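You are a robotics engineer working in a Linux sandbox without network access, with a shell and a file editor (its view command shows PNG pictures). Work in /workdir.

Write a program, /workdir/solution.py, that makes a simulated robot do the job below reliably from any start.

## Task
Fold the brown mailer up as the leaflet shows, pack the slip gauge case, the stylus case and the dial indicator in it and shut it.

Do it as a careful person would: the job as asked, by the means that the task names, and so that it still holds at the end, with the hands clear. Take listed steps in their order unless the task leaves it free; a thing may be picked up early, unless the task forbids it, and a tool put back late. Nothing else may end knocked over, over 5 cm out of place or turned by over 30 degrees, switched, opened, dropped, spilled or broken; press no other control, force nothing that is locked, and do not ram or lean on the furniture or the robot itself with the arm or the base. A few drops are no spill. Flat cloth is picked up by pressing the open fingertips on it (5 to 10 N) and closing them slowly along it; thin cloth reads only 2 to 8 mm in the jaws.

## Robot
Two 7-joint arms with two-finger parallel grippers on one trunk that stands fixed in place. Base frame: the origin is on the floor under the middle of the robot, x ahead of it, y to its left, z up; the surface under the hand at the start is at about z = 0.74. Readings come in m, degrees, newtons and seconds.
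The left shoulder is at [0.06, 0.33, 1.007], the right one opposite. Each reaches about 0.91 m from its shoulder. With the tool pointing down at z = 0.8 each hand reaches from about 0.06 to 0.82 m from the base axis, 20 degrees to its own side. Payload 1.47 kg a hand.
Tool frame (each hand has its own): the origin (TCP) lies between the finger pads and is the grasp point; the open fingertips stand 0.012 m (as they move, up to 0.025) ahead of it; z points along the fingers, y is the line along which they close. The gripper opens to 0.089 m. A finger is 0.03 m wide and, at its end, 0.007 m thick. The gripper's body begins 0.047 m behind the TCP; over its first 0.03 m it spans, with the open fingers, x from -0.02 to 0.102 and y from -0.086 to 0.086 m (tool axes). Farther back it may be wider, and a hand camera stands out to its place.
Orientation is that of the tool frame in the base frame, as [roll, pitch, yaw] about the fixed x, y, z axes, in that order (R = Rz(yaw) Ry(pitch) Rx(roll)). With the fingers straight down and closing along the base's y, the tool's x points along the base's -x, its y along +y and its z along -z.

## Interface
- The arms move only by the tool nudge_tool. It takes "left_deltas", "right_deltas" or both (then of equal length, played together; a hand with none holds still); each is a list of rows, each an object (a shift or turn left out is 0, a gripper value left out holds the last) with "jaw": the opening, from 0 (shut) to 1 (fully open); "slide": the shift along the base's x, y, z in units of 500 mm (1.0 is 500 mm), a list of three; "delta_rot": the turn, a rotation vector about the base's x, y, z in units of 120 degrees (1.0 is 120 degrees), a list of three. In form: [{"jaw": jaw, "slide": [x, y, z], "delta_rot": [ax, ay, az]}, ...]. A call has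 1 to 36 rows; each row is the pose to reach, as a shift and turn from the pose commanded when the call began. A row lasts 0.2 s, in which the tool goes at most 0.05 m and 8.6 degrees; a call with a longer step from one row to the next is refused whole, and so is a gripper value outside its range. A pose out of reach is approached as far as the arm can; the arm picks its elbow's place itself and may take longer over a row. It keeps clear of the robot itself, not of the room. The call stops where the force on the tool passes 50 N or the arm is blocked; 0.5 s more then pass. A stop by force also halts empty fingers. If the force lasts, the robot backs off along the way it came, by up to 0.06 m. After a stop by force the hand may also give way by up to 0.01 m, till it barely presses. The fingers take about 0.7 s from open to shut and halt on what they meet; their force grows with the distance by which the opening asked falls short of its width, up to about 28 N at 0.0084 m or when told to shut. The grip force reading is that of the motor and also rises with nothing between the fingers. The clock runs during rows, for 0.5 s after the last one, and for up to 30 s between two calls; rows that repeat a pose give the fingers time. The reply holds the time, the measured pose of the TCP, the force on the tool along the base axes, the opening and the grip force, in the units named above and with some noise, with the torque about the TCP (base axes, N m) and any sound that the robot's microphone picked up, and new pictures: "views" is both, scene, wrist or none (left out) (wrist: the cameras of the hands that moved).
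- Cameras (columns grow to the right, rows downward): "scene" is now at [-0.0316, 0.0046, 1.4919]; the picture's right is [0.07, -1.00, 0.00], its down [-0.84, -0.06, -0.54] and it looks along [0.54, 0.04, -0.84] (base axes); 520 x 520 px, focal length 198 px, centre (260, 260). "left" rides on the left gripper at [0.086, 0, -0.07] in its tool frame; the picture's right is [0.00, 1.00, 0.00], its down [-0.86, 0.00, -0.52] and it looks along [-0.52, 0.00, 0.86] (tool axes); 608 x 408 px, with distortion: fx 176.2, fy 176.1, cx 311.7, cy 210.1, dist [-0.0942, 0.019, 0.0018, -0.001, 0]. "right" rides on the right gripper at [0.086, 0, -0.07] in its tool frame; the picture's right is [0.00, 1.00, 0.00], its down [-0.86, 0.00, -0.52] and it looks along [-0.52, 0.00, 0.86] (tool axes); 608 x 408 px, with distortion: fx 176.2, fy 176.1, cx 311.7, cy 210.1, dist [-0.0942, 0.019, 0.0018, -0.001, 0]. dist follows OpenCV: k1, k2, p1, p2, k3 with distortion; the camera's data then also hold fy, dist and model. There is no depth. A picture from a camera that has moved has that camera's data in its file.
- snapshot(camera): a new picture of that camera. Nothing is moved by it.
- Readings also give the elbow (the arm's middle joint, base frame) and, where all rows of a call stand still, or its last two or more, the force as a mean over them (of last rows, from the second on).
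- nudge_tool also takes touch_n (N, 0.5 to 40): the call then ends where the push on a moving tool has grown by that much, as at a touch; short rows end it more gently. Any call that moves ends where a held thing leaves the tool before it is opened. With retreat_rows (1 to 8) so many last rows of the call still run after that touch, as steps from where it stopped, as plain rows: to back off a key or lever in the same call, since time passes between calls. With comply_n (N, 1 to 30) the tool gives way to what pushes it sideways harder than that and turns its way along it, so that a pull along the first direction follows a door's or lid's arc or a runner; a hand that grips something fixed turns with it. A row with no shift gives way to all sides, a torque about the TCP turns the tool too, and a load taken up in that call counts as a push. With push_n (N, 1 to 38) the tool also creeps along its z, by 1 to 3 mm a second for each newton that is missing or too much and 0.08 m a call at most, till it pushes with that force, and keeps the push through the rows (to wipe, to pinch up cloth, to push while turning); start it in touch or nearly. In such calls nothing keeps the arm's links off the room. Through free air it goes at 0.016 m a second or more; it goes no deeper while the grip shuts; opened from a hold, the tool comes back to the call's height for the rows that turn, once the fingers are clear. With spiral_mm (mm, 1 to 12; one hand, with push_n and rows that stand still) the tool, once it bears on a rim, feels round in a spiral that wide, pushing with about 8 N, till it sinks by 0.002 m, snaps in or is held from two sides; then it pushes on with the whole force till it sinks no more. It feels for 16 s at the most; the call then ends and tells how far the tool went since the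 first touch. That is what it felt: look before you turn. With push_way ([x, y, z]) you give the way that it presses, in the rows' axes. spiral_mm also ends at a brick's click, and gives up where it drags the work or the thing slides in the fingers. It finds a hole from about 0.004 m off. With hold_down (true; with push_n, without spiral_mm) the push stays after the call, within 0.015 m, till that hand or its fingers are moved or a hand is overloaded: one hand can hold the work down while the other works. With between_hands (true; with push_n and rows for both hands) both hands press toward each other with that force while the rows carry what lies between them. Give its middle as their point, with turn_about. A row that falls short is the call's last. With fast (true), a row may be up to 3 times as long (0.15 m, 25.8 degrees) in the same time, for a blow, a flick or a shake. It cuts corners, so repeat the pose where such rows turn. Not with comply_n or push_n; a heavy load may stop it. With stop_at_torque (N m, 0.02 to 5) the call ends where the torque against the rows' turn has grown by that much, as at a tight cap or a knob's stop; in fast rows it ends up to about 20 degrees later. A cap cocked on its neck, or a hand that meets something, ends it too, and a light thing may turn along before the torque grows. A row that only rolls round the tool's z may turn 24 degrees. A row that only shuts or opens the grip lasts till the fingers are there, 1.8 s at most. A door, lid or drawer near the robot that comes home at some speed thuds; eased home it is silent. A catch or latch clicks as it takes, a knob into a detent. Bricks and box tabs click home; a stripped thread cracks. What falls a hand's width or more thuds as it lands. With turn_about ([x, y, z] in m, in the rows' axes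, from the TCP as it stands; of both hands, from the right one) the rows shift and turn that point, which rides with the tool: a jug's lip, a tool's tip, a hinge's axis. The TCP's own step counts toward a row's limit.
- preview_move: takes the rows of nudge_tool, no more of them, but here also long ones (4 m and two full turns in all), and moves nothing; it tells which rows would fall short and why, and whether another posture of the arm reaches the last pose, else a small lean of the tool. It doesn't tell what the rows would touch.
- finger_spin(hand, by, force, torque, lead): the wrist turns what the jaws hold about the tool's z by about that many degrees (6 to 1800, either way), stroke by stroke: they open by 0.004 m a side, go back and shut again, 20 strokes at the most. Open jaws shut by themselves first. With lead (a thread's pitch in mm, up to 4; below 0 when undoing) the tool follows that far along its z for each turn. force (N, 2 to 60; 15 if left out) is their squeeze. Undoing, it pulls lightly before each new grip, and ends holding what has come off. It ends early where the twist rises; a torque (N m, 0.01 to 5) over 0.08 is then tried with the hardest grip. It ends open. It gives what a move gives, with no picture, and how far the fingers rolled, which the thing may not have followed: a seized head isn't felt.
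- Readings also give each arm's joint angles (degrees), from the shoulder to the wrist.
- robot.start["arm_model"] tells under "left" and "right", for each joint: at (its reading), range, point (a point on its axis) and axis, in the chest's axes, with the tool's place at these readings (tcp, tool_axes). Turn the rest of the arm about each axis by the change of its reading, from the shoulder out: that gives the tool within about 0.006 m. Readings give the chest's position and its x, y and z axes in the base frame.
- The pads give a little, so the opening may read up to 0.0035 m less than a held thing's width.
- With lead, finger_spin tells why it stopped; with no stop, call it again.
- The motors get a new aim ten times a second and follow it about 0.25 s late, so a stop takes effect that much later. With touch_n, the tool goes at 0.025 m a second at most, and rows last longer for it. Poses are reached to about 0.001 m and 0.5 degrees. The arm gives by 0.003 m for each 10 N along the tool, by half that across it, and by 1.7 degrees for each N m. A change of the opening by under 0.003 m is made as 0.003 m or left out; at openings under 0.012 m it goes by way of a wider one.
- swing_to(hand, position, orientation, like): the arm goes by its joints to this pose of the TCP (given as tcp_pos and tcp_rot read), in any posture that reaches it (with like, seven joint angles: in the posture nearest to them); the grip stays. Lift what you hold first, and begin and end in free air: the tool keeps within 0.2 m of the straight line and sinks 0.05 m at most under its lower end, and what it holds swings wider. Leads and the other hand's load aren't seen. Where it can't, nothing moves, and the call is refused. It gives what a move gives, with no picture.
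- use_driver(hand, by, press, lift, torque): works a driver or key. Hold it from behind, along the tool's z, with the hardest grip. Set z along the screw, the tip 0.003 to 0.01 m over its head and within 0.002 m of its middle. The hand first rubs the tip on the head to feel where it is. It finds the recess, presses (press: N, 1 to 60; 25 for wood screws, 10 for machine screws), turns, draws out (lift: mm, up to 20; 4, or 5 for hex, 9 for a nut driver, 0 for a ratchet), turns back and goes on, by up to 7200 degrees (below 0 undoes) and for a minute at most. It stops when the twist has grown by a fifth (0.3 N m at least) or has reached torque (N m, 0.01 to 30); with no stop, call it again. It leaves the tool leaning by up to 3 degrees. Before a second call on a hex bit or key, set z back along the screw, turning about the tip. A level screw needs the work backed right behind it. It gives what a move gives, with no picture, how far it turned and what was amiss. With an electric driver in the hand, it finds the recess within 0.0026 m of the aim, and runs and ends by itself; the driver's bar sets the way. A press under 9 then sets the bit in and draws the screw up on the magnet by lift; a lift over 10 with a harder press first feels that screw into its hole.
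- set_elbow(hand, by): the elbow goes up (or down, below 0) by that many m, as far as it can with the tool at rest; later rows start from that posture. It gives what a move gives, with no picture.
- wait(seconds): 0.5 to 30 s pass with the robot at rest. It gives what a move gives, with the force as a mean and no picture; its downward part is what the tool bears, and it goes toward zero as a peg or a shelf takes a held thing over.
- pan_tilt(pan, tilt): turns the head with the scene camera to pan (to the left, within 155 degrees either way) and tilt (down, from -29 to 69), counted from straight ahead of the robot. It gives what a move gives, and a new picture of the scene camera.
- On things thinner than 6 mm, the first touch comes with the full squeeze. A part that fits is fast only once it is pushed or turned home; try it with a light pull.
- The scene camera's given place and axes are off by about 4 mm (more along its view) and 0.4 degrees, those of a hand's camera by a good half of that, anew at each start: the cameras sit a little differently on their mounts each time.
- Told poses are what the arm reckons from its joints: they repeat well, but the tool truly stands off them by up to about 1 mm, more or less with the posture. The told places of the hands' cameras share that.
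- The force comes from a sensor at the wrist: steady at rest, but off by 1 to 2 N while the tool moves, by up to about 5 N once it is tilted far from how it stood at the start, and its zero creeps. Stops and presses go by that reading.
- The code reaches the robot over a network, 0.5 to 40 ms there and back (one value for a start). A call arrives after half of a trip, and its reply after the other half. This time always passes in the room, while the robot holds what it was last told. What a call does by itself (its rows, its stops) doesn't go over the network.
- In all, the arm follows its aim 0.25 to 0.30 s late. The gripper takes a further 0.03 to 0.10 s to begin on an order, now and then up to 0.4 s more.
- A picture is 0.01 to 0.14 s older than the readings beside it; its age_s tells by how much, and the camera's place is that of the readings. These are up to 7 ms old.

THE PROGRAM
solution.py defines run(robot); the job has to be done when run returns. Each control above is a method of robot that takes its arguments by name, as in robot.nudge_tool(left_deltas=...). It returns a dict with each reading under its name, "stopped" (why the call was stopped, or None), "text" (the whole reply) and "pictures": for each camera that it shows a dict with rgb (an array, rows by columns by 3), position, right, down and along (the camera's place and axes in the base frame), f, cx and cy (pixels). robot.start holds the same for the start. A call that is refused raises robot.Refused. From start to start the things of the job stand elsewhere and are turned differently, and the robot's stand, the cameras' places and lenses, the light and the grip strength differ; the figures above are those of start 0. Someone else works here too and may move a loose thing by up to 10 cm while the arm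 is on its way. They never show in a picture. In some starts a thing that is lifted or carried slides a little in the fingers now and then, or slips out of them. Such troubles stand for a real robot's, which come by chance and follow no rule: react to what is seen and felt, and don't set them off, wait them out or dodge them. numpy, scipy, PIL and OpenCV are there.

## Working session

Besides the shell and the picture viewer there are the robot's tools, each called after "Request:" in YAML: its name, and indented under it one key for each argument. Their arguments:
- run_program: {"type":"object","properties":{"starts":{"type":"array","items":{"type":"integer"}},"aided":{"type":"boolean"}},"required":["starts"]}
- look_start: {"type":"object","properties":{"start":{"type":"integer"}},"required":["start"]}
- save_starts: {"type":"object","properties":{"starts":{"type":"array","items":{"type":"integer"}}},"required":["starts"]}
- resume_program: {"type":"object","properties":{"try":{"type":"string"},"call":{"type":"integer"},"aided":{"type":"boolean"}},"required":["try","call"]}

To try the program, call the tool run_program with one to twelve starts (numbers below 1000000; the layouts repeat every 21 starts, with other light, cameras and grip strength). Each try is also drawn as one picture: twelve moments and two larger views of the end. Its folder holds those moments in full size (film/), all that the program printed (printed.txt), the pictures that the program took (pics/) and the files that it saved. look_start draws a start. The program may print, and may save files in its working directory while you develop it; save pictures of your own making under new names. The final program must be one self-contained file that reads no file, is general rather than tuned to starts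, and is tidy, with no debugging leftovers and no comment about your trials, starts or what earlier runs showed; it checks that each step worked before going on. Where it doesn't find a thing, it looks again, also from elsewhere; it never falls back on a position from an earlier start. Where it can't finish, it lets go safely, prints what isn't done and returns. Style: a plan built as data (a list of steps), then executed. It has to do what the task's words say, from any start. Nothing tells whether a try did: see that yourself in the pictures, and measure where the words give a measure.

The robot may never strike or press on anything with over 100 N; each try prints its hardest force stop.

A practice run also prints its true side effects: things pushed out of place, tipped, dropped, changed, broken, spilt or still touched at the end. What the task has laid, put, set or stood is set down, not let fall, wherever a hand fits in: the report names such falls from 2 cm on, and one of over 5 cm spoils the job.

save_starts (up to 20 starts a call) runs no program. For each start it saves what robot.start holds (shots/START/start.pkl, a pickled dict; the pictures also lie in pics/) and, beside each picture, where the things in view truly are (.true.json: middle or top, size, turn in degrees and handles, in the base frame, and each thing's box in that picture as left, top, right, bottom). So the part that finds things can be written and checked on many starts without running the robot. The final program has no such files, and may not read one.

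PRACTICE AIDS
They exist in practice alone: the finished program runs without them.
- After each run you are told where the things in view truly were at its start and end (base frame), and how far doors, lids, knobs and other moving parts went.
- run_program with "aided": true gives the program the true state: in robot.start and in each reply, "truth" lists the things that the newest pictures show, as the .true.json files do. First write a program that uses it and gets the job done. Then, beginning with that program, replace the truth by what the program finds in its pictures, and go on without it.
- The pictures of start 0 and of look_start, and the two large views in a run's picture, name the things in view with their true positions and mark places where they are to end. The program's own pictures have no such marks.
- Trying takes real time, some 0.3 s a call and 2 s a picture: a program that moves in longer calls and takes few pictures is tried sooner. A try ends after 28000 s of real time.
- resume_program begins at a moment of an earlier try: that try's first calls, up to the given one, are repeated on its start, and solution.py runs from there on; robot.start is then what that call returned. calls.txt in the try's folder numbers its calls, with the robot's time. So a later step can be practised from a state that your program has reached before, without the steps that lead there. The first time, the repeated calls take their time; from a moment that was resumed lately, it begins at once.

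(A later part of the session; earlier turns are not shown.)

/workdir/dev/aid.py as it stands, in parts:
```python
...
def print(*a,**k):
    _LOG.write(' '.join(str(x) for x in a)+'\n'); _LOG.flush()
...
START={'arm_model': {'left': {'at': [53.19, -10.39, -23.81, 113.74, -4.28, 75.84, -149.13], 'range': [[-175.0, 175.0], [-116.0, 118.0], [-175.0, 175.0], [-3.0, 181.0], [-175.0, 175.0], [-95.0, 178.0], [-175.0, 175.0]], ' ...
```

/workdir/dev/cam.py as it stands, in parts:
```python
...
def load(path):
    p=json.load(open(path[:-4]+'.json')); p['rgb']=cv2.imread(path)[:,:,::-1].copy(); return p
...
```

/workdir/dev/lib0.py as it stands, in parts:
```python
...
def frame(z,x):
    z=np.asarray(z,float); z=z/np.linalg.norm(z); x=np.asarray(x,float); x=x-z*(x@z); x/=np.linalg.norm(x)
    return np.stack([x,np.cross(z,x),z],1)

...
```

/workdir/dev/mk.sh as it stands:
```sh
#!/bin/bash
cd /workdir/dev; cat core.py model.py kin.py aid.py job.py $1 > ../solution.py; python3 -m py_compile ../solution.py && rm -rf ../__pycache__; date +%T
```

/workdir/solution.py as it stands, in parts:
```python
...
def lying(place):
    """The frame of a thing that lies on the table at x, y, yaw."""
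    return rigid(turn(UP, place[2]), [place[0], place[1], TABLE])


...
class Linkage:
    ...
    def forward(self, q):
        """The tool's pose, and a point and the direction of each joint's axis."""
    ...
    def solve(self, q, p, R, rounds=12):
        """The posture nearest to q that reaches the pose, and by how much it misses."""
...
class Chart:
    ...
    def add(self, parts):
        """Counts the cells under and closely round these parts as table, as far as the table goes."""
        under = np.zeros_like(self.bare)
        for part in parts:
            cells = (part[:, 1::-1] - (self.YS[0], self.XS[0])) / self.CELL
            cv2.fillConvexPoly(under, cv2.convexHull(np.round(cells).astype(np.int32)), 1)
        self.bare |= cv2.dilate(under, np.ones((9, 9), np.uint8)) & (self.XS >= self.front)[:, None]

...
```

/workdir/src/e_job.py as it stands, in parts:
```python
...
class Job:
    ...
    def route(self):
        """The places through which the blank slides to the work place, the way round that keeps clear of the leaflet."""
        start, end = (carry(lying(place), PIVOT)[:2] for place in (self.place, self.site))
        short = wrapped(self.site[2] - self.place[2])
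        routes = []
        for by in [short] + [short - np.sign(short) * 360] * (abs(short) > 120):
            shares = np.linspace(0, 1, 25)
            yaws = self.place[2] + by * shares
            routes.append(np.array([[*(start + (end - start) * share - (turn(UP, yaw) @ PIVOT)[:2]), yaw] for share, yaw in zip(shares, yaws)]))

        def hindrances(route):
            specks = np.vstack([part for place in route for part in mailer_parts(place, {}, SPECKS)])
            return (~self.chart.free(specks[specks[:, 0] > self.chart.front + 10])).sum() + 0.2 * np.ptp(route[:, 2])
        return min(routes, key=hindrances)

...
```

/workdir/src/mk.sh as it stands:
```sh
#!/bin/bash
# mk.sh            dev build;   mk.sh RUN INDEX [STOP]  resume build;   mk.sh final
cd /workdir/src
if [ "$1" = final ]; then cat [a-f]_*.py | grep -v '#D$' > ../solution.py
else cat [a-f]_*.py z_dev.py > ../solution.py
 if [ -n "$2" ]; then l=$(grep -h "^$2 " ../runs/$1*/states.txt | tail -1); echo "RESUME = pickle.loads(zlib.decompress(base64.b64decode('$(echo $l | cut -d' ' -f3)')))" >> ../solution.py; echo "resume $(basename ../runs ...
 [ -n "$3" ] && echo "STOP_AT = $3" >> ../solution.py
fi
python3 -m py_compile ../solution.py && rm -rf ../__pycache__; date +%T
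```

```bash
cd /workdir; sed -n 371,737p src/e_job.py
```

```text
            self.go('right', *[behind(angle) for angle in np.linspace(140, 70, 10)])
            self.go('right', self.shifted('right', [110, 10, 0]), self.at([240, 0, 170], from_side(1, 45)))
            self.lift('left', by=100)
            self.folds['back wall'] = 78
            self.look(*HANDS, free=['back wall', 'front wall'])
            if self.folds['back wall'] > 68:
                return
        raise Trouble('the back wall does not stay up')

    # -------- the ears

    def fold_ear(self, hand, wall):
        """Pushes the ear in from behind, then squeezes it flat against its wall so that it springs back to square."""
        s, w = SIDE[hand], {'front': -1, 'back': 1}[wall]
        on = folded({f'{wall} wall': 89})[f'{wall} wall']
        R = aim([-s * sin(68), -w * cos(68), 0], [-s * cos(68), w * sin(68), 0])

        def fingers(out, inner, outer):
            return self.at([s * (EAR_CREASE + out), w * (HALF_Y + 32), MID + (inner + outer) / 2], R, inner - outer, on)
        start = (85, -28, -28)
        self.go(hand, *[fingers(*row) for row in [start] + ramp(
            start, (1, 45, -28, -28), (2, 45, 0, 0), (1, 41, 13, 13), (1, 32, 25, 25), (3, 20, 33, 33),
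            (3, 18, 38, -24), (1, 18, 38, -24), (2, -7, 38, -24), (3, -7, 38, -1.5))])
        st(self, 'backed', True)  #D
        self.go(hand, *[fingers(*row) for row in ramp((-7, 38, -1.5), (2, -25, 36, -1.5), (6, -25, 4.5, -1.5), (6, -25, 4.5, -1.5))])
        st(self, 'squeezed')  #D
        self.go(hand, *[fingers(*row) for row in ramp((-25, 4.5, -1.5), (6, -25, 36, -1.5), (2, -7, 38, -1.5), (2, 30, 38, -5), (2, 85, 38, -5))])
        self.folds[f'{hand} {wall} ear'] = 93

    def fold_ears(self, hand):
        """Folds both ears on that side while the other hand holds the front wall upright."""
        holder, walls = OTHER[hand], ['front', 'back']
        self.go(hand, self.at([SIDE[hand] * 230, -60, 140], from_side(SIDE[hand], 35)))
        self.take_front_wall(holder, 88)
        for _ in range(3):
            for wall in walls:
                self.fold_ear(hand, wall)
            self.go(hand, self.at([SIDE[hand] * 210, -20, 130], from_side(SIDE[hand], 45)))
            views = self.look(hand, free=['back wall'])
            walls = [wall for wall in walls if self.standing_out(views, f'{hand} {wall} ear')]
            if not walls:
                return
        raise Trouble(f'the {hand} ears do not stay in')

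    def standing_out(self, views, name):
        """Tells whether the views show that flap unfolded rather than at the angle that it should have."""
        merits = [merit(views, mailer_parts(self.place, {**self.folds, name: angle})) for angle in (self.folds[name], 45, 25, 5)]
        dbg('  merits', name, merits)  #D
        return max(merits[1:]) > merits[0] + 10

    def change_hands(self):
        self.leave_front_wall('left', 68)
        self.look(*HANDS, free=['front wall', 'back wall'])

    def square_up(self):
        """Pinches the two left ears together and pushes them down, which sets both walls upright."""
        R = from_front(18)

        def pinch(angle, opening, above=0):
            return self.at(np.array([-EAR_CREASE, 3, 12]) - R[:, 2] * above, R, opening, about([0, HALF_Y, MID], [1, 0, 0], angle - 90))
        rest = self.folds['back wall']
        self.go('left', pinch(rest, 30, 90), pinch(rest, 30))
        st(self, 'astride', True)  #D
        self.go('left', pinch(rest, 0))
        require(1.5 < self.arms.opening('left') < 8, 'the left ears are not between the fingers')
        self.go('left', *[pinch(angle, 0) for angle in np.linspace(rest, 94, 6)[1:]])
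        st(self, 'stroked')  #D
        self.go('right', *[(None, None, 30)] * 3, self.wall_pinch('right', -30, 30))
        self.folds.update({'front wall': 91, 'back wall': 90})
        for _ in range(3):
            self.press('left', 22, rows=6)
            st(self, 'pressed')  #D
            self.press('left', 1, rows=8)
            st(self, 'relaxed')  #D
            self.look('right', free=['back wall'])
            if self.folds['back wall'] > 86:
                self.recentre('left')
                return
        raise Trouble('the walls do not come upright')

    # -------- the side walls

    def side_pinch(self, hand, x, z, lean, opening):
        """The point that puts the inner fingertip x out from the middle and z up."""
        s = SIDE[hand]
        R = aim([-s * sin(lean), 0, -cos(lean)], [0, -1, 0])
        return self.at([s * (x + opening / 2 * cos(lean)), -25, z - opening / 2 * sin(lean)], R, opening)

    def roll_side(self, hand):
        """Raises the side wall, rolls it over the ears and snaps it in, while the other hand holds the box."""
        holder = OTHER[hand]

        def pinch(*values):
            return self.side_pinch(hand, *values)

        def rising(angle, r=116):
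            return pinch(HALF_X + r * cos(angle) + 7 * sin(angle), MID + r * sin(angle) - 7 * cos(angle), np.interp(angle, (6, 25), (42, 60)), 0)

        def rolling(angle, opening=None):
            reach = np.interp(angle, (110, 150), (38, 47))
            crease, r = (HALF_X, reach + 6.7) if angle < 90 else (91.6, reach)
            x, z = crease - r * sin(angle) + MID * cos(angle), MID + WALL + r * cos(angle) + MID * sin(angle)
            lean = np.interp(angle, (0, 90, 130, 155), (60, 45, 20, -3))
            return pinch(x, z, lean, opening or max(np.interp(angle, (0, 60, 70), (60, 66, 0)), (100.3 - x) / cos(lean)))

        def closing(x, z, lean):
            return pinch(x, z, lean, (100.3 - 38 * sin(lean) - x) / cos(lean))
        self.arms.swing(hand, 'elbow out', pinch(255, 70, 40, 0)[1])
        self.go(hand, pinch(265, 150, 40, 0), pinch(255, 50, 40, 0), pinch(250, 8, 40, 0))
        st(self, 'beside', True)  #D
        level = (*self.arms.goal[holder], None)
        self.go(holder, self.tilted(holder, 9))
        self.go(hand, pinch(218, 6, 40, 0), pinch(214, 20, 42, 0))
        self.go(holder, level)
        st(self, 'level')  #D
        self.go(hand, *[rising(angle) for angle in np.linspace(14, 50, 5)], *[rising(*row) for row in ramp((50, 116), (5, 90, 110))])
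        st(self, 'risen', True)  #D
        self.go(hand, *[rolling(0, opening) for opening in range(10, 61, 10)], *[rolling(angle) for angle in np.linspace(10, 110, 15)])
        st(self, 'roll110')  #D
        self.go(hand, *[rolling(angle) for angle in np.linspace(117, 155, 7)], closing(66, 17, -5), closing(61, 8, -8))
        st(self, 'deep', True)  #D
        self.go(hand, *[closing(*row) for row in ramp((61, 8, -8), (4, 73, 8.5, -8), (6, 83, 9.5, -5), (4, 91, 10, 0))], *[(None, None, 0)] * 2)
        st(self, 'closed')  #D
        require(6 < self.arms.opening(hand) < 14, f'the {hand} wall does not fold down inside')
        self.folds.update({f'{hand} outer wall': 90, f'{hand} wall top': 93, f'{hand} inner wall': 86})

    def seat_tabs(self, hand):
        """Presses on top of the side wall till its tabs click home."""
        s, R = SIDE[hand], from_front(0)
        self.go(hand, *[(None, None, 26)] * 2, self.at([s * 95, -20, 85], R, 26))
        for y, force in ((-20, 24), (15, 30), (-30, 30)):
            self.go(hand, self.at([s * 95, y, 85], R), STAY, self.at([s * 95, y, 72], R))
            self.press(hand, force, rows=6)
            st(self, 'pressed')  #D
            self.lift(hand, by=35)
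            if self.arms.clicks >= 2 * sum(self.folds[f'{side} outer wall'] > 0 for side in HANDS):
                return
        raise Trouble(f'the tabs of the {hand} wall do not click home')

    def take_side(self, hand):
        self.go(hand, self.side_pinch(hand, 82, 90, 0, 26), self.side_pinch(hand, 82, 35, 0, 26), (None, None, 0))
        st(self, 'side held', True)  #D
        require(6 < self.arms.opening(hand) < 14, f'the {hand} wall is not between the fingers')

    def leave_side(self, hand):
        self.go(hand, *[(None, None, 24)] * 2, self.shifted(hand, [0, -25 * (self.tip(hand)[2] < 20), 85]))

    # -------- packing

    def grip(self, name, place, above=0, opening=0):
        """The point for a grip across the thing, as it lies at that place, from the side opposite its x."""
        R = turn(UP, place[2]) @ aim([sin(PACKING_LEAN), 0, -cos(PACKING_LEAN)], [-1, 0, 0])
        return np.array([*place[:2], TABLE + 5 + above]) + R[:, 2] * (2 - tips_ahead(ITEMS[name].width)), R, opening

    def pick(self, name):
        """Takes the thing from the table; gives the hand, and whether the thing's x points to the camera."""
        item = ITEMS[name]
        wide = min(FULL, item.width + 26)
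        for _ in range(6):
            place = self.lying[name]
            hand = 'left' if place[1] > self.site[1] else 'right'
            s = SIDE[hand]
            yaw = -s * ((-s * place[2] + 12) % 180 - 12)
            over = self.grip(name, (*place[:2], yaw), 70, FULL)
            self.go(hand, *self.detour(hand, over), over, STAY)
            seen = fit_item(self.eyes.views(hand), item, place)
            dbg('  hover', name, place.round(), None if seen is None else seen.round(1), truth_item(self, name), self.arms.joints(hand).round())  #D
            if seen is None:
                self.seek(name)
                continue
            self.lying[name] = seen
            yaw += wrapped(seen[2] - yaw, 180)
            if length(seen[:2] - place[:2]) > 25 or -s * yaw < -25:
                continue
            self.go(hand, self.grip(name, (*seen[:2], yaw), 40, wide), self.grip(name, (*seen[:2], yaw), 17, wide))
            if self.go(hand, self.grip(name, (*seen[:2], yaw), 0, wide), touch_n=4, step=5):
                self.go(hand, (None, None, 0))
                st(self, 'gripped')  #D
                if abs(self.arms.opening(hand) - item.width) < 6:
                    self.arms.carried = {hand: item.width}
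                    return hand, abs(wrapped(seen[2] - yaw)) > 90
            self.go(hand, *[(None, None, wide)] * 2, self.shifted(hand, 60 * UP))
        raise Trouble(f'the {name} does not come into the fingers')

    def detour(self, hand, point):
        """Points that take the hand high enough over the table, and round the standing lid, to that point."""
        height = max(self.arms.goal[hand][0][2], TABLE + 110)
        points = [self.arms.goal[hand][0], point[0]]
        if self.folds['back wall'] and max(p[0] for p in points) > self.place[0]:
            points.insert(1, carry(lying(self.place), [SIDE[hand] * 280, -30, 0]))
        return [(np.array([*p[:2], height]), None, None) for p in points[:-1]] + [(np.array([*point[0][:2], max(point[0][2], TABLE + 110)]), *point[1:])]

    def set_down(self, hand, name, lowest, slack):
        """Lowers the thing till it bears, and opens the fingers by slack."""
        self.go(hand, lowest, touch_n=3, step=2.5)
        st(self, 'set')  #D
        self.arms.carried = {}
        self.go(hand, *[(None, None, ITEMS[name].width + slack)] * 3)

    def pack(self, name):
        """Sets the thing down in the middle part of the box, then pushes it aside to leave room for the next."""
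        item = ITEMS[name]
        for _ in range(4):
            hand = 'left' if self.lying[name][1] > self.site[1] else 'right'
            self.look(hand)
            try:
                hand, flipped = self.pick(name)
                s, y = SIDE[hand], 4 + (0 if not item.stem else 5 if flipped else -9)

                def held(x, y, above, lean=0):
                    p, R, _ = self.grip(name, (*carry(lying(self.place), [x, y, 0])[:2], self.place[2] - SQUARE), above)
                    T = about(p + R[:, 2] * 20, self.axes[:, 1], lean)
                    return carry(T, p), T[:3, :3] @ R, None
                beside = [held(s * 280, -30, 28)] * (self.lying[name][0] > self.place[0])
                self.go(hand, self.shifted(hand, 28 * UP), *beside, held(s * 170, -15, 28), held(s * 160, -15, 84),
                        held(item.berth, -10, 84, item.lean), held(item.berth, y, 65, item.lean), held(item.berth, y, 26, item.lean), step=30)
                st(self, 'inside', True)  #D
                self.set_down(hand, name, held(item.berth, y, -1, item.lean), 7)
            except Dropped:
                self.let_go()
                self.seek(name)
                continue
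            del self.lying[name]
            if item.shove:
                R, side = from_front(PACKING_LEAN), item.berth - item.width / 2 - 15
                self.go(hand, self.shifted(hand, 22 * UP), self.at([side, y, 32], R), STAY, self.at([side, y, 11], R))
                self.go(hand, self.at([item.shove - item.width / 2 - 8, y, 11], R), step=7)
                st(self, 'shoved')  #D
                self.go(hand, self.shifted(hand, [-4, 0, 3]))
            self.go(hand, self.shifted(hand, [0, -15, 90]))
            self.packed.append(name)
            dbg('  packed', name, truth_item(self, name, True))  #D
            return
        raise Trouble(f'the {name} keeps slipping out of the fingers')

    # -------- the lid

    def centre_box(self):
        self.look(*HANDS, free=['lid'])
        if length(self.place[:2] - self.site[:2]) > 15 or abs(self.place[2] - SQUARE) > 4:
            self.take_side('left')
            self.recentre('left')
            self.leave_side('left')
            self.look(*HANDS, free=['lid'])

    def wing_pinch(self, hand, wing, lid, opening, above=0, lead=0):
        s = SIDE[hand]
        on = folded({'back wall': 89, 'lid': lid, f'{hand} wing': wing})[f'{hand} wing']
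        return self.at([s * (WING_CREASE + 30), LID_CREASE + 80 + above, MID], aim([0, -1, 0], [s * cos(lead), 0, sin(lead)]), opening, on)

    def fold_wings(self):
        """Pinches both wings from above, folds them in and tilts the lid by them till they are between the side walls."""
        lead = 50

        def go(*rows):
            self.arms.move({hand: [self.wing_pinch(hand, *row) for row in rows] for hand in HANDS})
        for hand in HANDS:
            self.arms.swing(hand, 'over the wing', self.wing_pinch(hand, 0, 0, 66, 0, lead)[1])
        bite = [(angle, 0, CARD + 1 + 30 * sin(lead - angle) / cos(lead - angle), 0, lead - angle) for angle in np.linspace(0, lead, 9)]
        go((0, 0, 66, 130, lead), (0, 0, 66, 45, lead))
        st(self, 'over', True)  #D
        go((0, 0, 66, 0, lead), (0, 0, 52, 0, lead), *bite[:4])
        go(*bite[4:], (lead, 0, 0))
        st(self, 'pinched')  #D
        require(all(1.5 < self.arms.opening(hand) < 6 for hand in HANDS), 'the wings are not between the fingers')
        go(*ramp((lead, 0, 0), (6, 96, 0, 0), (3, 96, 0, 0), (4, 96, 28, 0), (2, 91, 42, 0), (2, 91, LID_TILT, 0)))
        st(self, 'tilted', True)  #D
        self.folds.update({'lid': LID_TILT, 'left wing': 89, 'right wing': 89})

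    def leave_wing(self, hand):
        self.go(hand, *[self.wing_pinch(hand, 89, LID_TILT, 16)] * 3, self.wing_pinch(hand, 89, LID_TILT, 16, 45))
        self.go(hand, self.shifted(hand, [SIDE[hand] * 70, 20, 70]))

    def tuck_pinch(self, lid, tuck, opening, out=0):
        on = folded({'back wall': 89, 'lid': lid, 'tuck': tuck})['tuck']
        return self.at([58 + out, TUCK_CREASE + 36, MID], aim([-1, 0, 0], [0, -1, 0]), opening, on)

    def take_tuck(self):
        """The right hand goes from its wing to the tuck flap, so that the lid is held all the time."""
        self.leave_wing('right')
        self.arms.swing('right', 'level', self.tuck_pinch(LID_TILT, 0, 40)[1])
        self.go('right', self.tuck_pinch(LID_TILT, 0, 40, 120), self.tuck_pinch(LID_TILT, 0, 40))
        st(self, 'astride', True)  #D
        self.go('right', self.tuck_pinch(LID_TILT, 0, 0))
        require(1.5 < self.arms.opening('right') < 6, 'the tuck flap is not between the fingers')
        self.leave_wing('left')

    def straddle(self, lid, tuck, on_lid, on_tuck, gap=0, back=0):
        """The point with one fingertip on the lid and one on the tuck flap, that far from the crease between them."""
        moved = folded({'back wall': 89, 'lid': lid, 'tuck': tuck})
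        top = carry(moved['lid'], [-25, TUCK_CREASE - on_lid, 0])
        front = carry(moved['tuck'], [-25, TUCK_CREASE + on_tuck, -gap])
        return self.at((top + front) / 2 + np.array([0, -0.3, 1]) * back, aim(np.cross(top - front, [1, 0, 0]), [-1, 0, 0]), length(top - front))

    def fold_tuck(self):
        """The right hand creases the tuck flap and leaves it, with the lid, in the fork of the left hand."""
        lid = LID_TILT
        self.arms.swing('left', 'camera out', self.straddle(lid, 0, 45, 30, 3)[1])
        self.go('left', *[self.straddle(lid, 0, 45, 30, 3, back) for back in (70, 10, 0)])
        st(self, 'straddled', True)  #D
        for angles in ([*np.linspace(8, 88, 11), 88, 88, 88], np.linspace(80, 40, 6)):
            self.arms.move({'right': [self.tuck_pinch(lid, angle, 0) for angle in angles],
                            'left': [self.straddle(lid + 2, angle, 45, 32, 4) for angle in angles]})
            st(self, 'folded', True)  #D
        self.go('right', *[self.tuck_pinch(lid + 1, 40, 24)] * 3)
        self.go('right', self.tuck_pinch(lid + 1, 40, 24, 70))

    def shut(self):
        """While the right hand holds the box, the left one guides the tuck flap in and presses the lid home."""
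        def on_lid(angle, lean, opening):
            tip = carry(folded({'back wall': 89, 'lid': angle})['lid'], [-25, TUCK_CREASE - 48, 0])
            return self.at(tip - np.array([0, cos(lean), sin(lean)]) * opening / 2, aim([0, sin(lean), -cos(lean)], [-1, 0, 0]), opening)
        hold = aim([-sin(68), 0, -cos(68)], [0, 1, 0])
        self.go('right', self.at([130, 10, 100], hold), self.at([115, 10, 84], hold), self.at([94.5, 10, 77], hold))
        self.press('right', 15, rows=3, hold_down=True)
        st(self, 'held', True)  #D
        self.go('left', *[self.straddle(*row) for row in ramp((LID_TILT + 2, 40, 45, 32), (10, LID_TILT, 130, 50, 42))])
        st(self, 'tucked', True)  #D
        self.go('left', *[self.straddle(*row) for row in ramp((LID_TILT, 130, 50, 42), (5, 69, 126, 50, 40))])
        st(self, 'entered', True)  #D
        self.go('left', *[on_lid(*row) for row in ramp((70, 25, 44), (2, 70, 18, 64), (4, 73, -10, 70))])
        st(self, 'turned', True)  #D
        self.go('left', *[on_lid(angle, -10, 70) for angle in (78, 83, 88)])
        self.press('left', 10, rows=15)
        st(self, 'pressed')  #D
        self.lift('right', by=80)
        self.lift('left', by=80)
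        self.folds.update({'lid': 91, 'tuck': 89})
        self.arms.move({hand: [self.shifted(hand, [SIDE[hand] * 90, -20, 60]), STAY] for hand in HANDS})
        require(self.locate(self.eyes.views('scene', *HANDS), ['lid']) and self.folds['lid'] > 85, 'the lid does not stay shut')
        st(self, 'end', look=True)  #D

    def let_go(self):
        """Sets down what a hand carries, opens the fingers a little and takes both hands up and out of the way."""
        for hand in list(self.arms.carried):
            self.arms.carried = {}
            self.go(hand, self.shifted(hand, -max(self.tip(hand)[2] - 3, 0) * UP), touch_n=3, step=5)
        self.arms.sync(*HANDS)
        self.arms.move({hand: [(None, None, min(FULL, self.arms.opening(hand) + 16))] * 3 for hand in HANDS})
        self.arms.move({hand: [(self.arms.goal[hand][0] + UP * max(0, TABLE + 200 - self.arms.goal[hand][0][2]), None, None)] for hand in HANDS})
        self.arms.sync(*HANDS)


PLAN = [
    ('find the blank and the things to pack', Job.survey),
    ('make room and slide the blank to the work place', Job.make_room),
    ('calibrate the hand cameras', Job.calibrate),
    ('fold the front wall up', Job.raise_front_wall),
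    ('fold the back wall up', Job.raise_back_wall),
    ('fold the right ears in', Job.fold_ears, 'right'),
    ('let go of the front wall', Job.change_hands),
    ('fold the left ears in', Job.fold_ears, 'left'),
    ('set the walls square', Job.square_up),
    ('roll the right wall over its ears', Job.roll_side, 'right'),
    ('click the right tabs home', Job.seat_tabs, 'right'),
    ('take hold of the right wall', Job.take_side, 'right'),
    ('let go of the left ears', Job.leave_side, 'left'),
    ('roll the left wall over its ears', Job.roll_side, 'left'),
    ('click the left tabs home', Job.seat_tabs, 'left'),
    ('let go of the right wall', Job.leave_side, 'right'),
    *[(f'pack the {name}', Job.pack, name) for name in ITEMS],
    ('set the box straight', Job.centre_box),
    ('fold the wings in', Job.fold_wings),
    ('take hold of the tuck flap', Job.take_tuck),
    ('fold the tuck flap', Job.fold_tuck),
    ('shut the lid', Job.shut),
]
```

```bash
cd /workdir; cat src/f_run.py src/z_dev.py src/t_v1.py; cat dev/mock.py; cat dev/last.sh; ls shots/10 shots/10/pics; ls runs | tail -5
```

```text
def run(robot):
    job = Job(robot)
    for index, (words, step, *arguments) in enumerate(PLAN):
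        if skip(job, index, words): continue  #D
        try:
            step(job, *arguments)
        except (Trouble, robot.Refused) as trouble:
            failed(job)  #D
            print(f'Could not {words}: {trouble}.')
            print('Not done:', '; '.join(later[0] for later in PLAN[index:]) + '.')
            try:
                job.let_go()
            except (Trouble, robot.Refused) as further:
                print(f'Could not take the hands away: {further}.')
            return
    print('The mailer is folded, packed and shut.')


# ---- development only
import time, pickle, base64, zlib, traceback
np.set_printoptions(precision=2, suppress=True, linewidth=200)
_LOG = open('log.txt', 'w'); _T0 = time.time(); _TRUTH = {}; _CALLS = [0]
RESUME = None
STOP_AT = None
def dbg(*a):
    _LOG.write(' '.join(str(x) for x in a) + '\n'); _LOG.flush()
def _things(rep):
    return {x['name']: x for x in rep.get('truth') or []}
class Spy:
    def __init__(s, robot):
        s._r = robot; s.Refused = robot.Refused; s.start = dict(robot.start); s.truth = _things(robot.start)
        if RESUME: s.start.update(RESUME['model']); _CALLS[0] = RESUME['call']
    def __getattr__(s, name):
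        def call(**k):
            _CALLS[0] += 1
            r = getattr(s._r, name)(**k)
            if r.get('truth'): s.truth = _things(r); _TRUTH.update(s.truth)
            if name == 'snapshot' and r.get('truth'): open('truths.txt', 'a').write(repr((_CALLS[0], k['camera'], r['truth'])) + '\n')
            return r
        return call
def truth_item(j, name, inbox=False):
    t = j.arms.robot.truth.get(name)
    if not t: return None
    c = np.array(t['centre']) * 1000; yaw = t['yaw']
    if ITEMS[name].stem: c = c + [-13 * sin(yaw), 13 * cos(yaw), 0]; yaw -= 90
    if inbox: return carry(np.linalg.inv(lying(j.place)), c).round(), round(wrapped(yaw - j.place[2])), t['tilt']
    return np.array([*c[:2], wrapped(yaw)]).round()
def st(j, tag, q=False, look=False):
    a = j.arms; rep = a.last; th = a.robot.truth; m = th.get('brown mailer')
    ab = lambda n: ''.join(w[0] for w in n.split()[2:]) if 'lid' != n[13:] else 'lid'
    f = lambda v, d=0: ','.join(f'{x:.{d}f}' for x in v)
    out = [] if look else [f"{h[0].upper()}({f(j.tip(h))})F({f(j.axes.T @ a.force(h))})w{a.opening(h):.0f}" + (f"q[{f(a.joints(h))}]" if q else '') for h in HANDS]
    if look: out = [f"P({f(j.place, 1)})", ' '.join(f"{k}~{j.folds[k]:.0f}" for k in ('front wall', 'back wall', 'lid') if j.folds[k])]
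    box = f"B({f(carry(np.linalg.inv(lying(j.place)), np.array(m['centre']) * 1000), look)};{wrapped(m['yaw'] - j.place[2]):.0f})" + (f"t{m['tilt']}" if m['tilt'] else '') if m else ''
    known = lambda n, t: abs(t['now'] - j.folds.get(n[13:].replace('lid wing', 'wing').replace('tuck flap', 'tuck'), 0)) < 2.5 and not (look and n[13:] in ('front wall', 'back wall') and t['now'] > 3)
    heard = ' '.join(l for l in rep['text'].split('\n') if l.startswith('heard'))
    dbg(f"{tag} t{rep['t']:.0f}", *out, box, ' '.join(f"{ab(n)}={t['now']:.0f}" for n, t in sorted(th.items()) if 'now' in t and not known(n, t)), heard)
def skip(j, index, words):
    if RESUME and index < RESUME['index']: return True
    if RESUME and index == RESUME['index']:
        s = RESUME['job']
        for k in ('place', 'site', 'folds', 'lying', 'packed'): setattr(j, k, s[k])
        if s['chart']: j.chart = Chart.__new__(Chart); j.chart.__dict__.update(s['chart'])
        j.eyes.casts.update(s['casts']); j.eyes.mounts.update(s['mounts']); j.arms.goal = s['goal']; j.arms.clicks = s['clicks']; j.arms.last = {**s['last'], **j.arms.last}
    if STOP_AT is not None and index >= STOP_AT: return True
    s = {k: getattr(j, k) for k in ('place', 'site', 'folds', 'lying', 'packed')}
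    s.update(chart=j.chart and j.chart.__dict__, casts=j.eyes.casts, mounts=j.eyes.mounts, goal=j.arms.goal, clicks=j.arms.clicks, last={k: v for k, v in j.arms.last.items() if k not in ('pictures', 'truth')})
    state = dict(index=index, call=_CALLS[0], job=s, model={k: j.arms.robot.start[k] for k in ('arm_model', 'chest axes', 'chest position')})
    open('states.txt', 'a').write(f"{index} {_CALLS[0]} {base64.b64encode(zlib.compress(pickle.dumps(state))).decode()}\n")
    dbg(f"== {index} {words} call {_CALLS[0]} t{j.arms.last['t']:.0f} real {time.time() - _T0:.0f}")
    return False
def failed(j):
    dbg('FAILED', traceback.format_exc()[-700:])
    if j.place is not None: st(j, 'failed', True)
    j.eyes.views('scene', *HANDS)
_run = run
def run(robot):
    try: _run(Spy(robot))
    except Exception: dbg(traceback.format_exc()[-1500:]); raise
    dbg('END real', round(time.time() - _T0))
import pickle,json,time,sys
for f in ('a_geometry','b_model','d_vision'): exec(open(f+'.py').read())
np.set_printoptions(precision=1,suppress=True,linewidth=200)
for n in range(20):
    t0=time.time()
    s=pickle.load(open(f'../shots/{n}/start.pkl','rb')); th={}
    for c in ('scene','left','right'):
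        for x in json.load(open(f'../shots/{n}/pics/000_{c}.true.json'))['things']: th[x['name']]=x
    mounts={c:np.zeros(6) for c in s['pictures']}
    views=[View(p,c,{},mounts) for c,p in s['pictures'].items()]
    g=search_mailer(views,{},(560,-40,0),(200,280,180)); t1=time.time()
    v,u=fit(views,lambda v:mailer_parts(v,{}),g,(15,15,6))
    tr=lambda t:np.array([*np.array(t['centre'][:2])*1000,t['yaw']])
    e=v-tr(th['brown mailer']); e[2]=wrapped(e[2])
    ch=Chart(views); out=[]
    for name,item in ITEMS.items():
        r=None
        for k,c in enumerate(Chart.candidates(views,item,mailer_parts(v,{}))):
            r=fit_item(views,item,c)
            if r is not None: break
        T=tr(th[name])
        if item.stem: T=np.array([T[0]-13*sin(T[2]),T[1]+13*cos(T[2]),T[2]-90])
        out.append(None if r is None else f"{k}{np.array([*(r-T)[:2],wrapped((r-T)[2],360 if item.stem else 180)])}")
    print(n,e,votes(views,mailer_parts(v,{})),ch.front,ch.right,ch.left,*out,f'{t1-t0:.1f} {time.time()-t1:.1f}')
"""kinematic stand-in for the robot: python3 mock.py START"""
import sys,pickle,json,os,numpy as np
from scipy.spatial.transform import Rotation
os.makedirs('/tmp/mock',exist_ok=True); os.chdir('/tmp/mock')
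G={}
exec(open('/workdir/solution.py').read(),G)
class Mock:
    class Refused(Exception): pass
    def __init__(s,n):
        s.start=pickle.load(open(f'/workdir/shots/{n}/start.pkl','rb'))
        t=json.load(open(f'/workdir/shots/{n}/pics/000_scene.true.json')); s.start['truth']=t if isinstance(t,list) else t['things']
        s.K={h:G['Linkage'](s.start,h) for h in('left','right')}
        s.q={h:np.array(s.start[h+'_joint angles']) for h in s.K}; s.w={h:.0888 for h in s.K}; s.t=0; s.hist=[]
    def reply(s):
        r=dict(s.start); r['t']=s.t; r['text']=''; r['pictures']={}
        for h in s.K:
            p,R=s.K[h].forward(s.q[h])[:2]
            r[h+'_tcp_pos']=(p/1000).tolist(); r[h+'_tcp_rot']=Rotation.from_matrix(R).as_euler('xyz',degrees=True).tolist()
            r[h+'_joint angles']=s.q[h].round(1).tolist(); r[h+'_gripper_width']=s.w[h]
        return r
    def nudge_tool(s,left_deltas=None,right_deltas=None,**k):
        for h,rows in(('left',left_deltas),('right',right_deltas)):
            if not rows: continue
            p0,R0=s.K[h].forward(s.q[h])[:2]; assert len(rows)<=36
            for r in rows:
                s.q[h],m=s.K[h].solve(s.q[h],p0+np.array(r['slide'])*500,Rotation.from_rotvec(np.radians(np.array(r['delta_rot'])*120)).as_matrix()@R0,20)
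                if 'jaw' in r: s.w[h]=r['jaw']*.0888
                if s.K[h].margin(s.q[h])<1: G['print']('LIMIT',h,s.q[h].round())
        s.t+=.2*len(left_deltas or right_deltas)+.5
        return s.reply()
    def wait(s,seconds):
        s.t+=seconds; return s.reply()
    def swing_to(s,hand,position,orientation,like=None):
        s.q[hand]=np.array(like); s.t+=4; return s.reply()
if __name__=='__main__':
    G['Job'].locate=lambda j:None if hasattr(j,'o') else j.set_frame(*(G['true_frame'](j.arms.last) if len(sys.argv)<3 else ([480,0,740],-90)))
    G['run'](Mock(int(sys.argv[1]))); print(open('log.txt').read())
#!/bin/bash
cd /workdir; d=$(ls -d runs/* | tail -1); echo $d; date +%T; f=$(find $d -name log.txt); head -${1:-200} $f | cut -c1-${2:-260}
shots/10:
pics
start.pkl

shots/10/pics:
000_left.json
000_left.png
000_left.true.json
000_right.json
000_right.png
000_right.true.json
000_scene.json
000_scene.png
000_scene.true.json
038_start0
038_start1
038_start17
038_start6
039_start10
```

```bash
cd /workdir/src; cat > t_mock.py <<'EOF'
"""kinematic stand-in with stubbed vision: python3 t_mock.py START [v]"""
import sys,pickle,json,os,numpy as np
from scipy.spatial.transform import Rotation
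os.makedirs('/tmp/mock',exist_ok=True); os.chdir('/tmp/mock')
G={}
exec(open('/workdir/solution.py').read(),G)
N=int(sys.argv[1]); V=len(sys.argv)>2
out=[]
class Mock:
    class Refused(Exception): pass
    def __init__(s,n):
        s.start=pickle.load(open(f'/workdir/shots/{n}/start.pkl','rb')); s.th={}
        for c in ('scene','left','right'):
            for x in json.load(open(f'/workdir/shots/{n}/pics/000_{c}.true.json'))['things']: s.th[x['name']]=x
        s.K={h:G['Linkage'](s.start,h) for h in('left','right')}
        s.q={h:np.array(s.start[h+'_joint angles']) for h in s.K}; s.w={h:.0888 for h in s.K}; s.t=0; s.calls=0; s.pics=0; s.step=''; s.seen=set()
    def reply(s):
        r=dict(s.start); r['t']=s.t; r['text']=''; r['stopped']=None; s.calls+=1
        for h in s.K:
            p,R=s.K[h].forward(s.q[h])[:2]
            r[h+'_tcp_pos']=(p/1000).tolist(); r[h+'_tcp_rot']=Rotation.from_matrix(R).as_euler('xyz',degrees=True).tolist()
            r[h+'_joint angles']=s.q[h].round(1).tolist(); r[h+'_gripper_width']=s.w[h] if h not in JOB[0].arms.carried else .05
        return r
    def snapshot(s,camera):
        s.pics+=1; return s.reply()
    def nudge_tool(s,left_deltas=None,right_deltas=None,**k):
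        for h,rows in(('left',left_deltas),('right',right_deltas)):
            if not rows: continue
            p0,R0=s.K[h].forward(s.q[h])[:2]; assert len(rows)<=36
            for r in rows:
                s.q[h],m=s.K[h].solve(s.q[h],p0+np.array(r['slide'])*500,Rotation.from_rotvec(np.radians(np.array(r['delta_rot'])*120)).as_matrix()@R0,20)
                if 'jaw' in r: s.w[h]=r['jaw']*.0888
                mg=np.minimum(s.q[h]-s.K[h].low,s.K[h].high-s.q[h])
                if (mg.min()<1 or m>.01) and (s.step,h,m>.01) not in s.seen: s.seen.add((s.step,h,m>.01)); out.append(f"{'MISS' if m>.01 else 'lim'}:{s.step}{h[0]}q{mg.argmin()+1}"); G['dbg']('LIMIT',h,s.q[h].round(),m)
        s.t+=.2*len(left_deltas or right_deltas)+.5
        return s.reply()
    def wait(s,seconds):
        s.t+=seconds; return s.reply()
    def swing_to(s,hand,position,orientation,like=None):
        s.q[hand]=np.array(like); s.t+=4; return s.reply()
M=Mock(N); JOB=[]
sin,cos=G['sin'],G['cos']
def tr(name):
    t=M.th[name]; T=np.array([*np.array(t['centre'][:2])*1000,t['yaw']])
    return np.array([T[0]-13*sin(T[2]),T[1]+13*cos(T[2]),T[2]-90]) if 'dial' in name else T
J=G['Job']; init=J.__init__
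def _init(j,r): init(j,r); JOB.append(j)
J.__init__=_init
def locate(j,views,free=()):
    if j.place is None: j.place=tr('brown mailer')
    return True
J.locate=locate
def note(j,views,names):
    for n in names:
        if n not in j.lying: j.lying[n]=tr(n)
    return []
J.note_items=note; J.standing_out=lambda *a:False
G['fit_item']=lambda v,i,p:p.copy()
G['Eyes'].calibrate=lambda e,v,p:p
views=G['Eyes'].views
cache={}
def vs(e,*c):
    M.pics+=len(c)
    for k in c:
        if k not in cache: cache[k]=G['View'](M.start['pictures'][k],k,e.casts,e.mounts)
    return [cache[k] for k in c]
G['Eyes'].views=vs
req=G['require']
G['require']=lambda f,c:req(f,c) if 'room' in c or 'table' in c else None
op=G['Arms'].opening
def opening(a,h):
    w=op(a,h); import inspect; fn=inspect.stack()[1]
    return 3 if fn.function=='take_front_wall' else fn.frame.f_locals['item'].width if fn.function=='pick' else w
G['Arms'].opening=opening
sk=G['skip']
def skip(j,i,w): M.step=str(i); j.arms.clicks=4; return sk(j,i,w)
G['skip']=skip
for nm in('park','stroke'):
    def wrap(f,nm):
        def g(j,*a):
            r=f(j,*a); out.append('S' if nm=='stroke' else f'{a[0][:4]}{j.lying[a[0]][:2].round().astype(int)}'); return r
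        return g
    setattr(J,nm,wrap(getattr(J,nm),nm))
G['run'](M)
j=JOB[0]
print(N,tr('brown mailer').round(),j.site,j.chart.front,f't{M.t:.0f} c{M.calls} p{M.pics}',*out)
if V: print(open('log.txt').read())
EOF
./mk.sh; time python3 t_mock.py 10
```

```text
11:44:51Traceback (most recent call last):
  File "/workdir/src/t_mock.py", line 84, in <module>
    G['run'](M)
    ~~~~~~~~^^^
  File "<string>", line 1463, in run
  File "<string>", line 1391, in run
  File "<string>", line 874, in make_room
  File "<string>", line 820, in taken
  File "<string>", line 807, in route
TypeError: can't multiply sequence by non-int of type 'numpy.bool'

real	0m1.075s
user	0m0.809s
sys	0m0.379s
```

```bash
cd /workdir/src; sed -i 's/for by in \[short\] + \[short - np.sign(short) \* 360\] \* (abs(short) > 120):/for by in (short, short - np.sign(short) * 360) if abs(short) > 120 else (short,):/; s/beside = \[held(s \* 280, -30, 28)\] \* (self.lying\[name\]\[0\] > self.place\[0\])/beside = [held(s * 280, -30, 28)] if self.lying[name][0] > self.place[0] else []/' e_job.py; ./mk.sh; time python3 t_mock.py 10
```

```text
11:44:59
The mailer is folded, packed and shut.
10 [ 538.   50. -105.] [495. -10. -90.] 320 t418 c211 p38 lim:1lq7 dial[410 434] lim:1rq7 styl[ 560 -466] slip[ 410 -466] S lim:4rq1 lim:8lq7 lim:9lq7 lim:23lq7
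real	0m6.584s
user	0m6.584s
sys	0m0.217s
```

```bash
cd /workdir/src; for n in $(seq 0 19); do python3 t_mock.py $n 2>&1 | tail -3 | grep -v '^The mailer is' & [ $((n%2)) = 1 ] && wait; done; python3 - <<'EOF'
import pickle
s=pickle.load(open('/workdir/shots/10/start.pkl','rb'))
for h in ('left','right'): print(s['arm_model'][h]['range'])
EOF
```

```text
0 [456. -12. -80.] [495. -10. -90.] 324 t415 c211 p38 lim:1lq7 dial[489 434] lim:1rq7 slip[ 414 -466] styl[ 579 -466] S lim:4lq3 lim:4rq1 lim:5lq3 MISS:6lq3 lim:7lq1 MISS:7lq1 lim:23lq7
1 [583. -14. -20.] [495. -10. -90.] 368 t427 c217 p40 lim:1lq7 dial[488 434] lim:1rq7 styl[ 608 -466] MISS:1rq1 slip[ 488 -466] S S lim:3rq3 lim:4rq1 MISS:6lq3 lim:7lq1 MISS:7lq1 lim:23lq7
3 [ 568. -117. -140.] [475. -10. -90.] 268 t440 c223 p42 lim:1rq7 styl[ 470 -460] MISS:1rq1 slip[ 590 -460] lim:1lq7 dial[410 430] S S S lim:3rq3 lim:4rq1 lim:4lq5 lim:13lq5 lim:23lq7
2 [ 531. -120.  -57.] [495. -10. -90.] 368 t432 c217 p40 lim:1rq7 styl[ 608 -468] lim:1lq7 dial[653 432] MISS:1rq1 slip[ 488 -468] S S lim:3rq3 lim:4lq3 lim:4rq1 lim:5lq3 MISS:6lq3 lim:7lq1 MISS:7lq1 lim:23lq7
5 [533.  61. -72.] [495. -10. -90.] 312 t423 c208 p37 lim:1rq7 slip[ 470 -464] MISS:1rq1 styl[ 590 -464] S S lim:2rq3 lim:3rq3 lim:4rq1 lim:23lq7
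Still running in the background as job /tmp/bash_jobs.1000/e74203653c92 (pid 5686).
```

```bash
ps aux | grep t_mock | head; kill -- -$(cat /tmp/bash_jobs.1000/e74203653c92/pid); cat /tmp/bash_jobs.1000/e74203653c92/stderr; tail -5 /tmp/mock/log.txt | cut -c1-250; cd /workdir/src; python3 - <<'EOF'
import pickle
s=pickle.load(open('/workdir/shots/10/start.pkl','rb'))
for h in ('left','right'): print(s['arm_model'][h]['range'])
EOF
```

```text
agent     5741  0.0  0.0   4320  2636 ?        S    11:54   0:00 grep t_mock
  astray right [-0.4 89.2  3.3] 4.8 0.0 19178.7000000009
  astray right [-0.4 89.2  3.3] 4.8 0.0 19186.4000000009
  astray right [-0.4 89.2  3.3] 4.8 0.0 19194.1000000009
  astray right [-0.4 89.2  3.3] 4.8 0.0 19201.8000000009
  astray right [-0.4 89.2  3.3] 4.8 0.0 19209.500000000902
[[-175.0, 175.0], [-116.0, 118.0], [-175.0, 175.0], [-3.0, 181.0], [-175.0, 175.0], [-95.0, 178.0], [-175.0, 175.0]]
[[-175.0, 175.0], [-116.0, 118.0], [-175.0, 175.0], [-3.0, 181.0], [-175.0, 175.0], [-95.0, 178.0], [-175.0, 175.0]]
```

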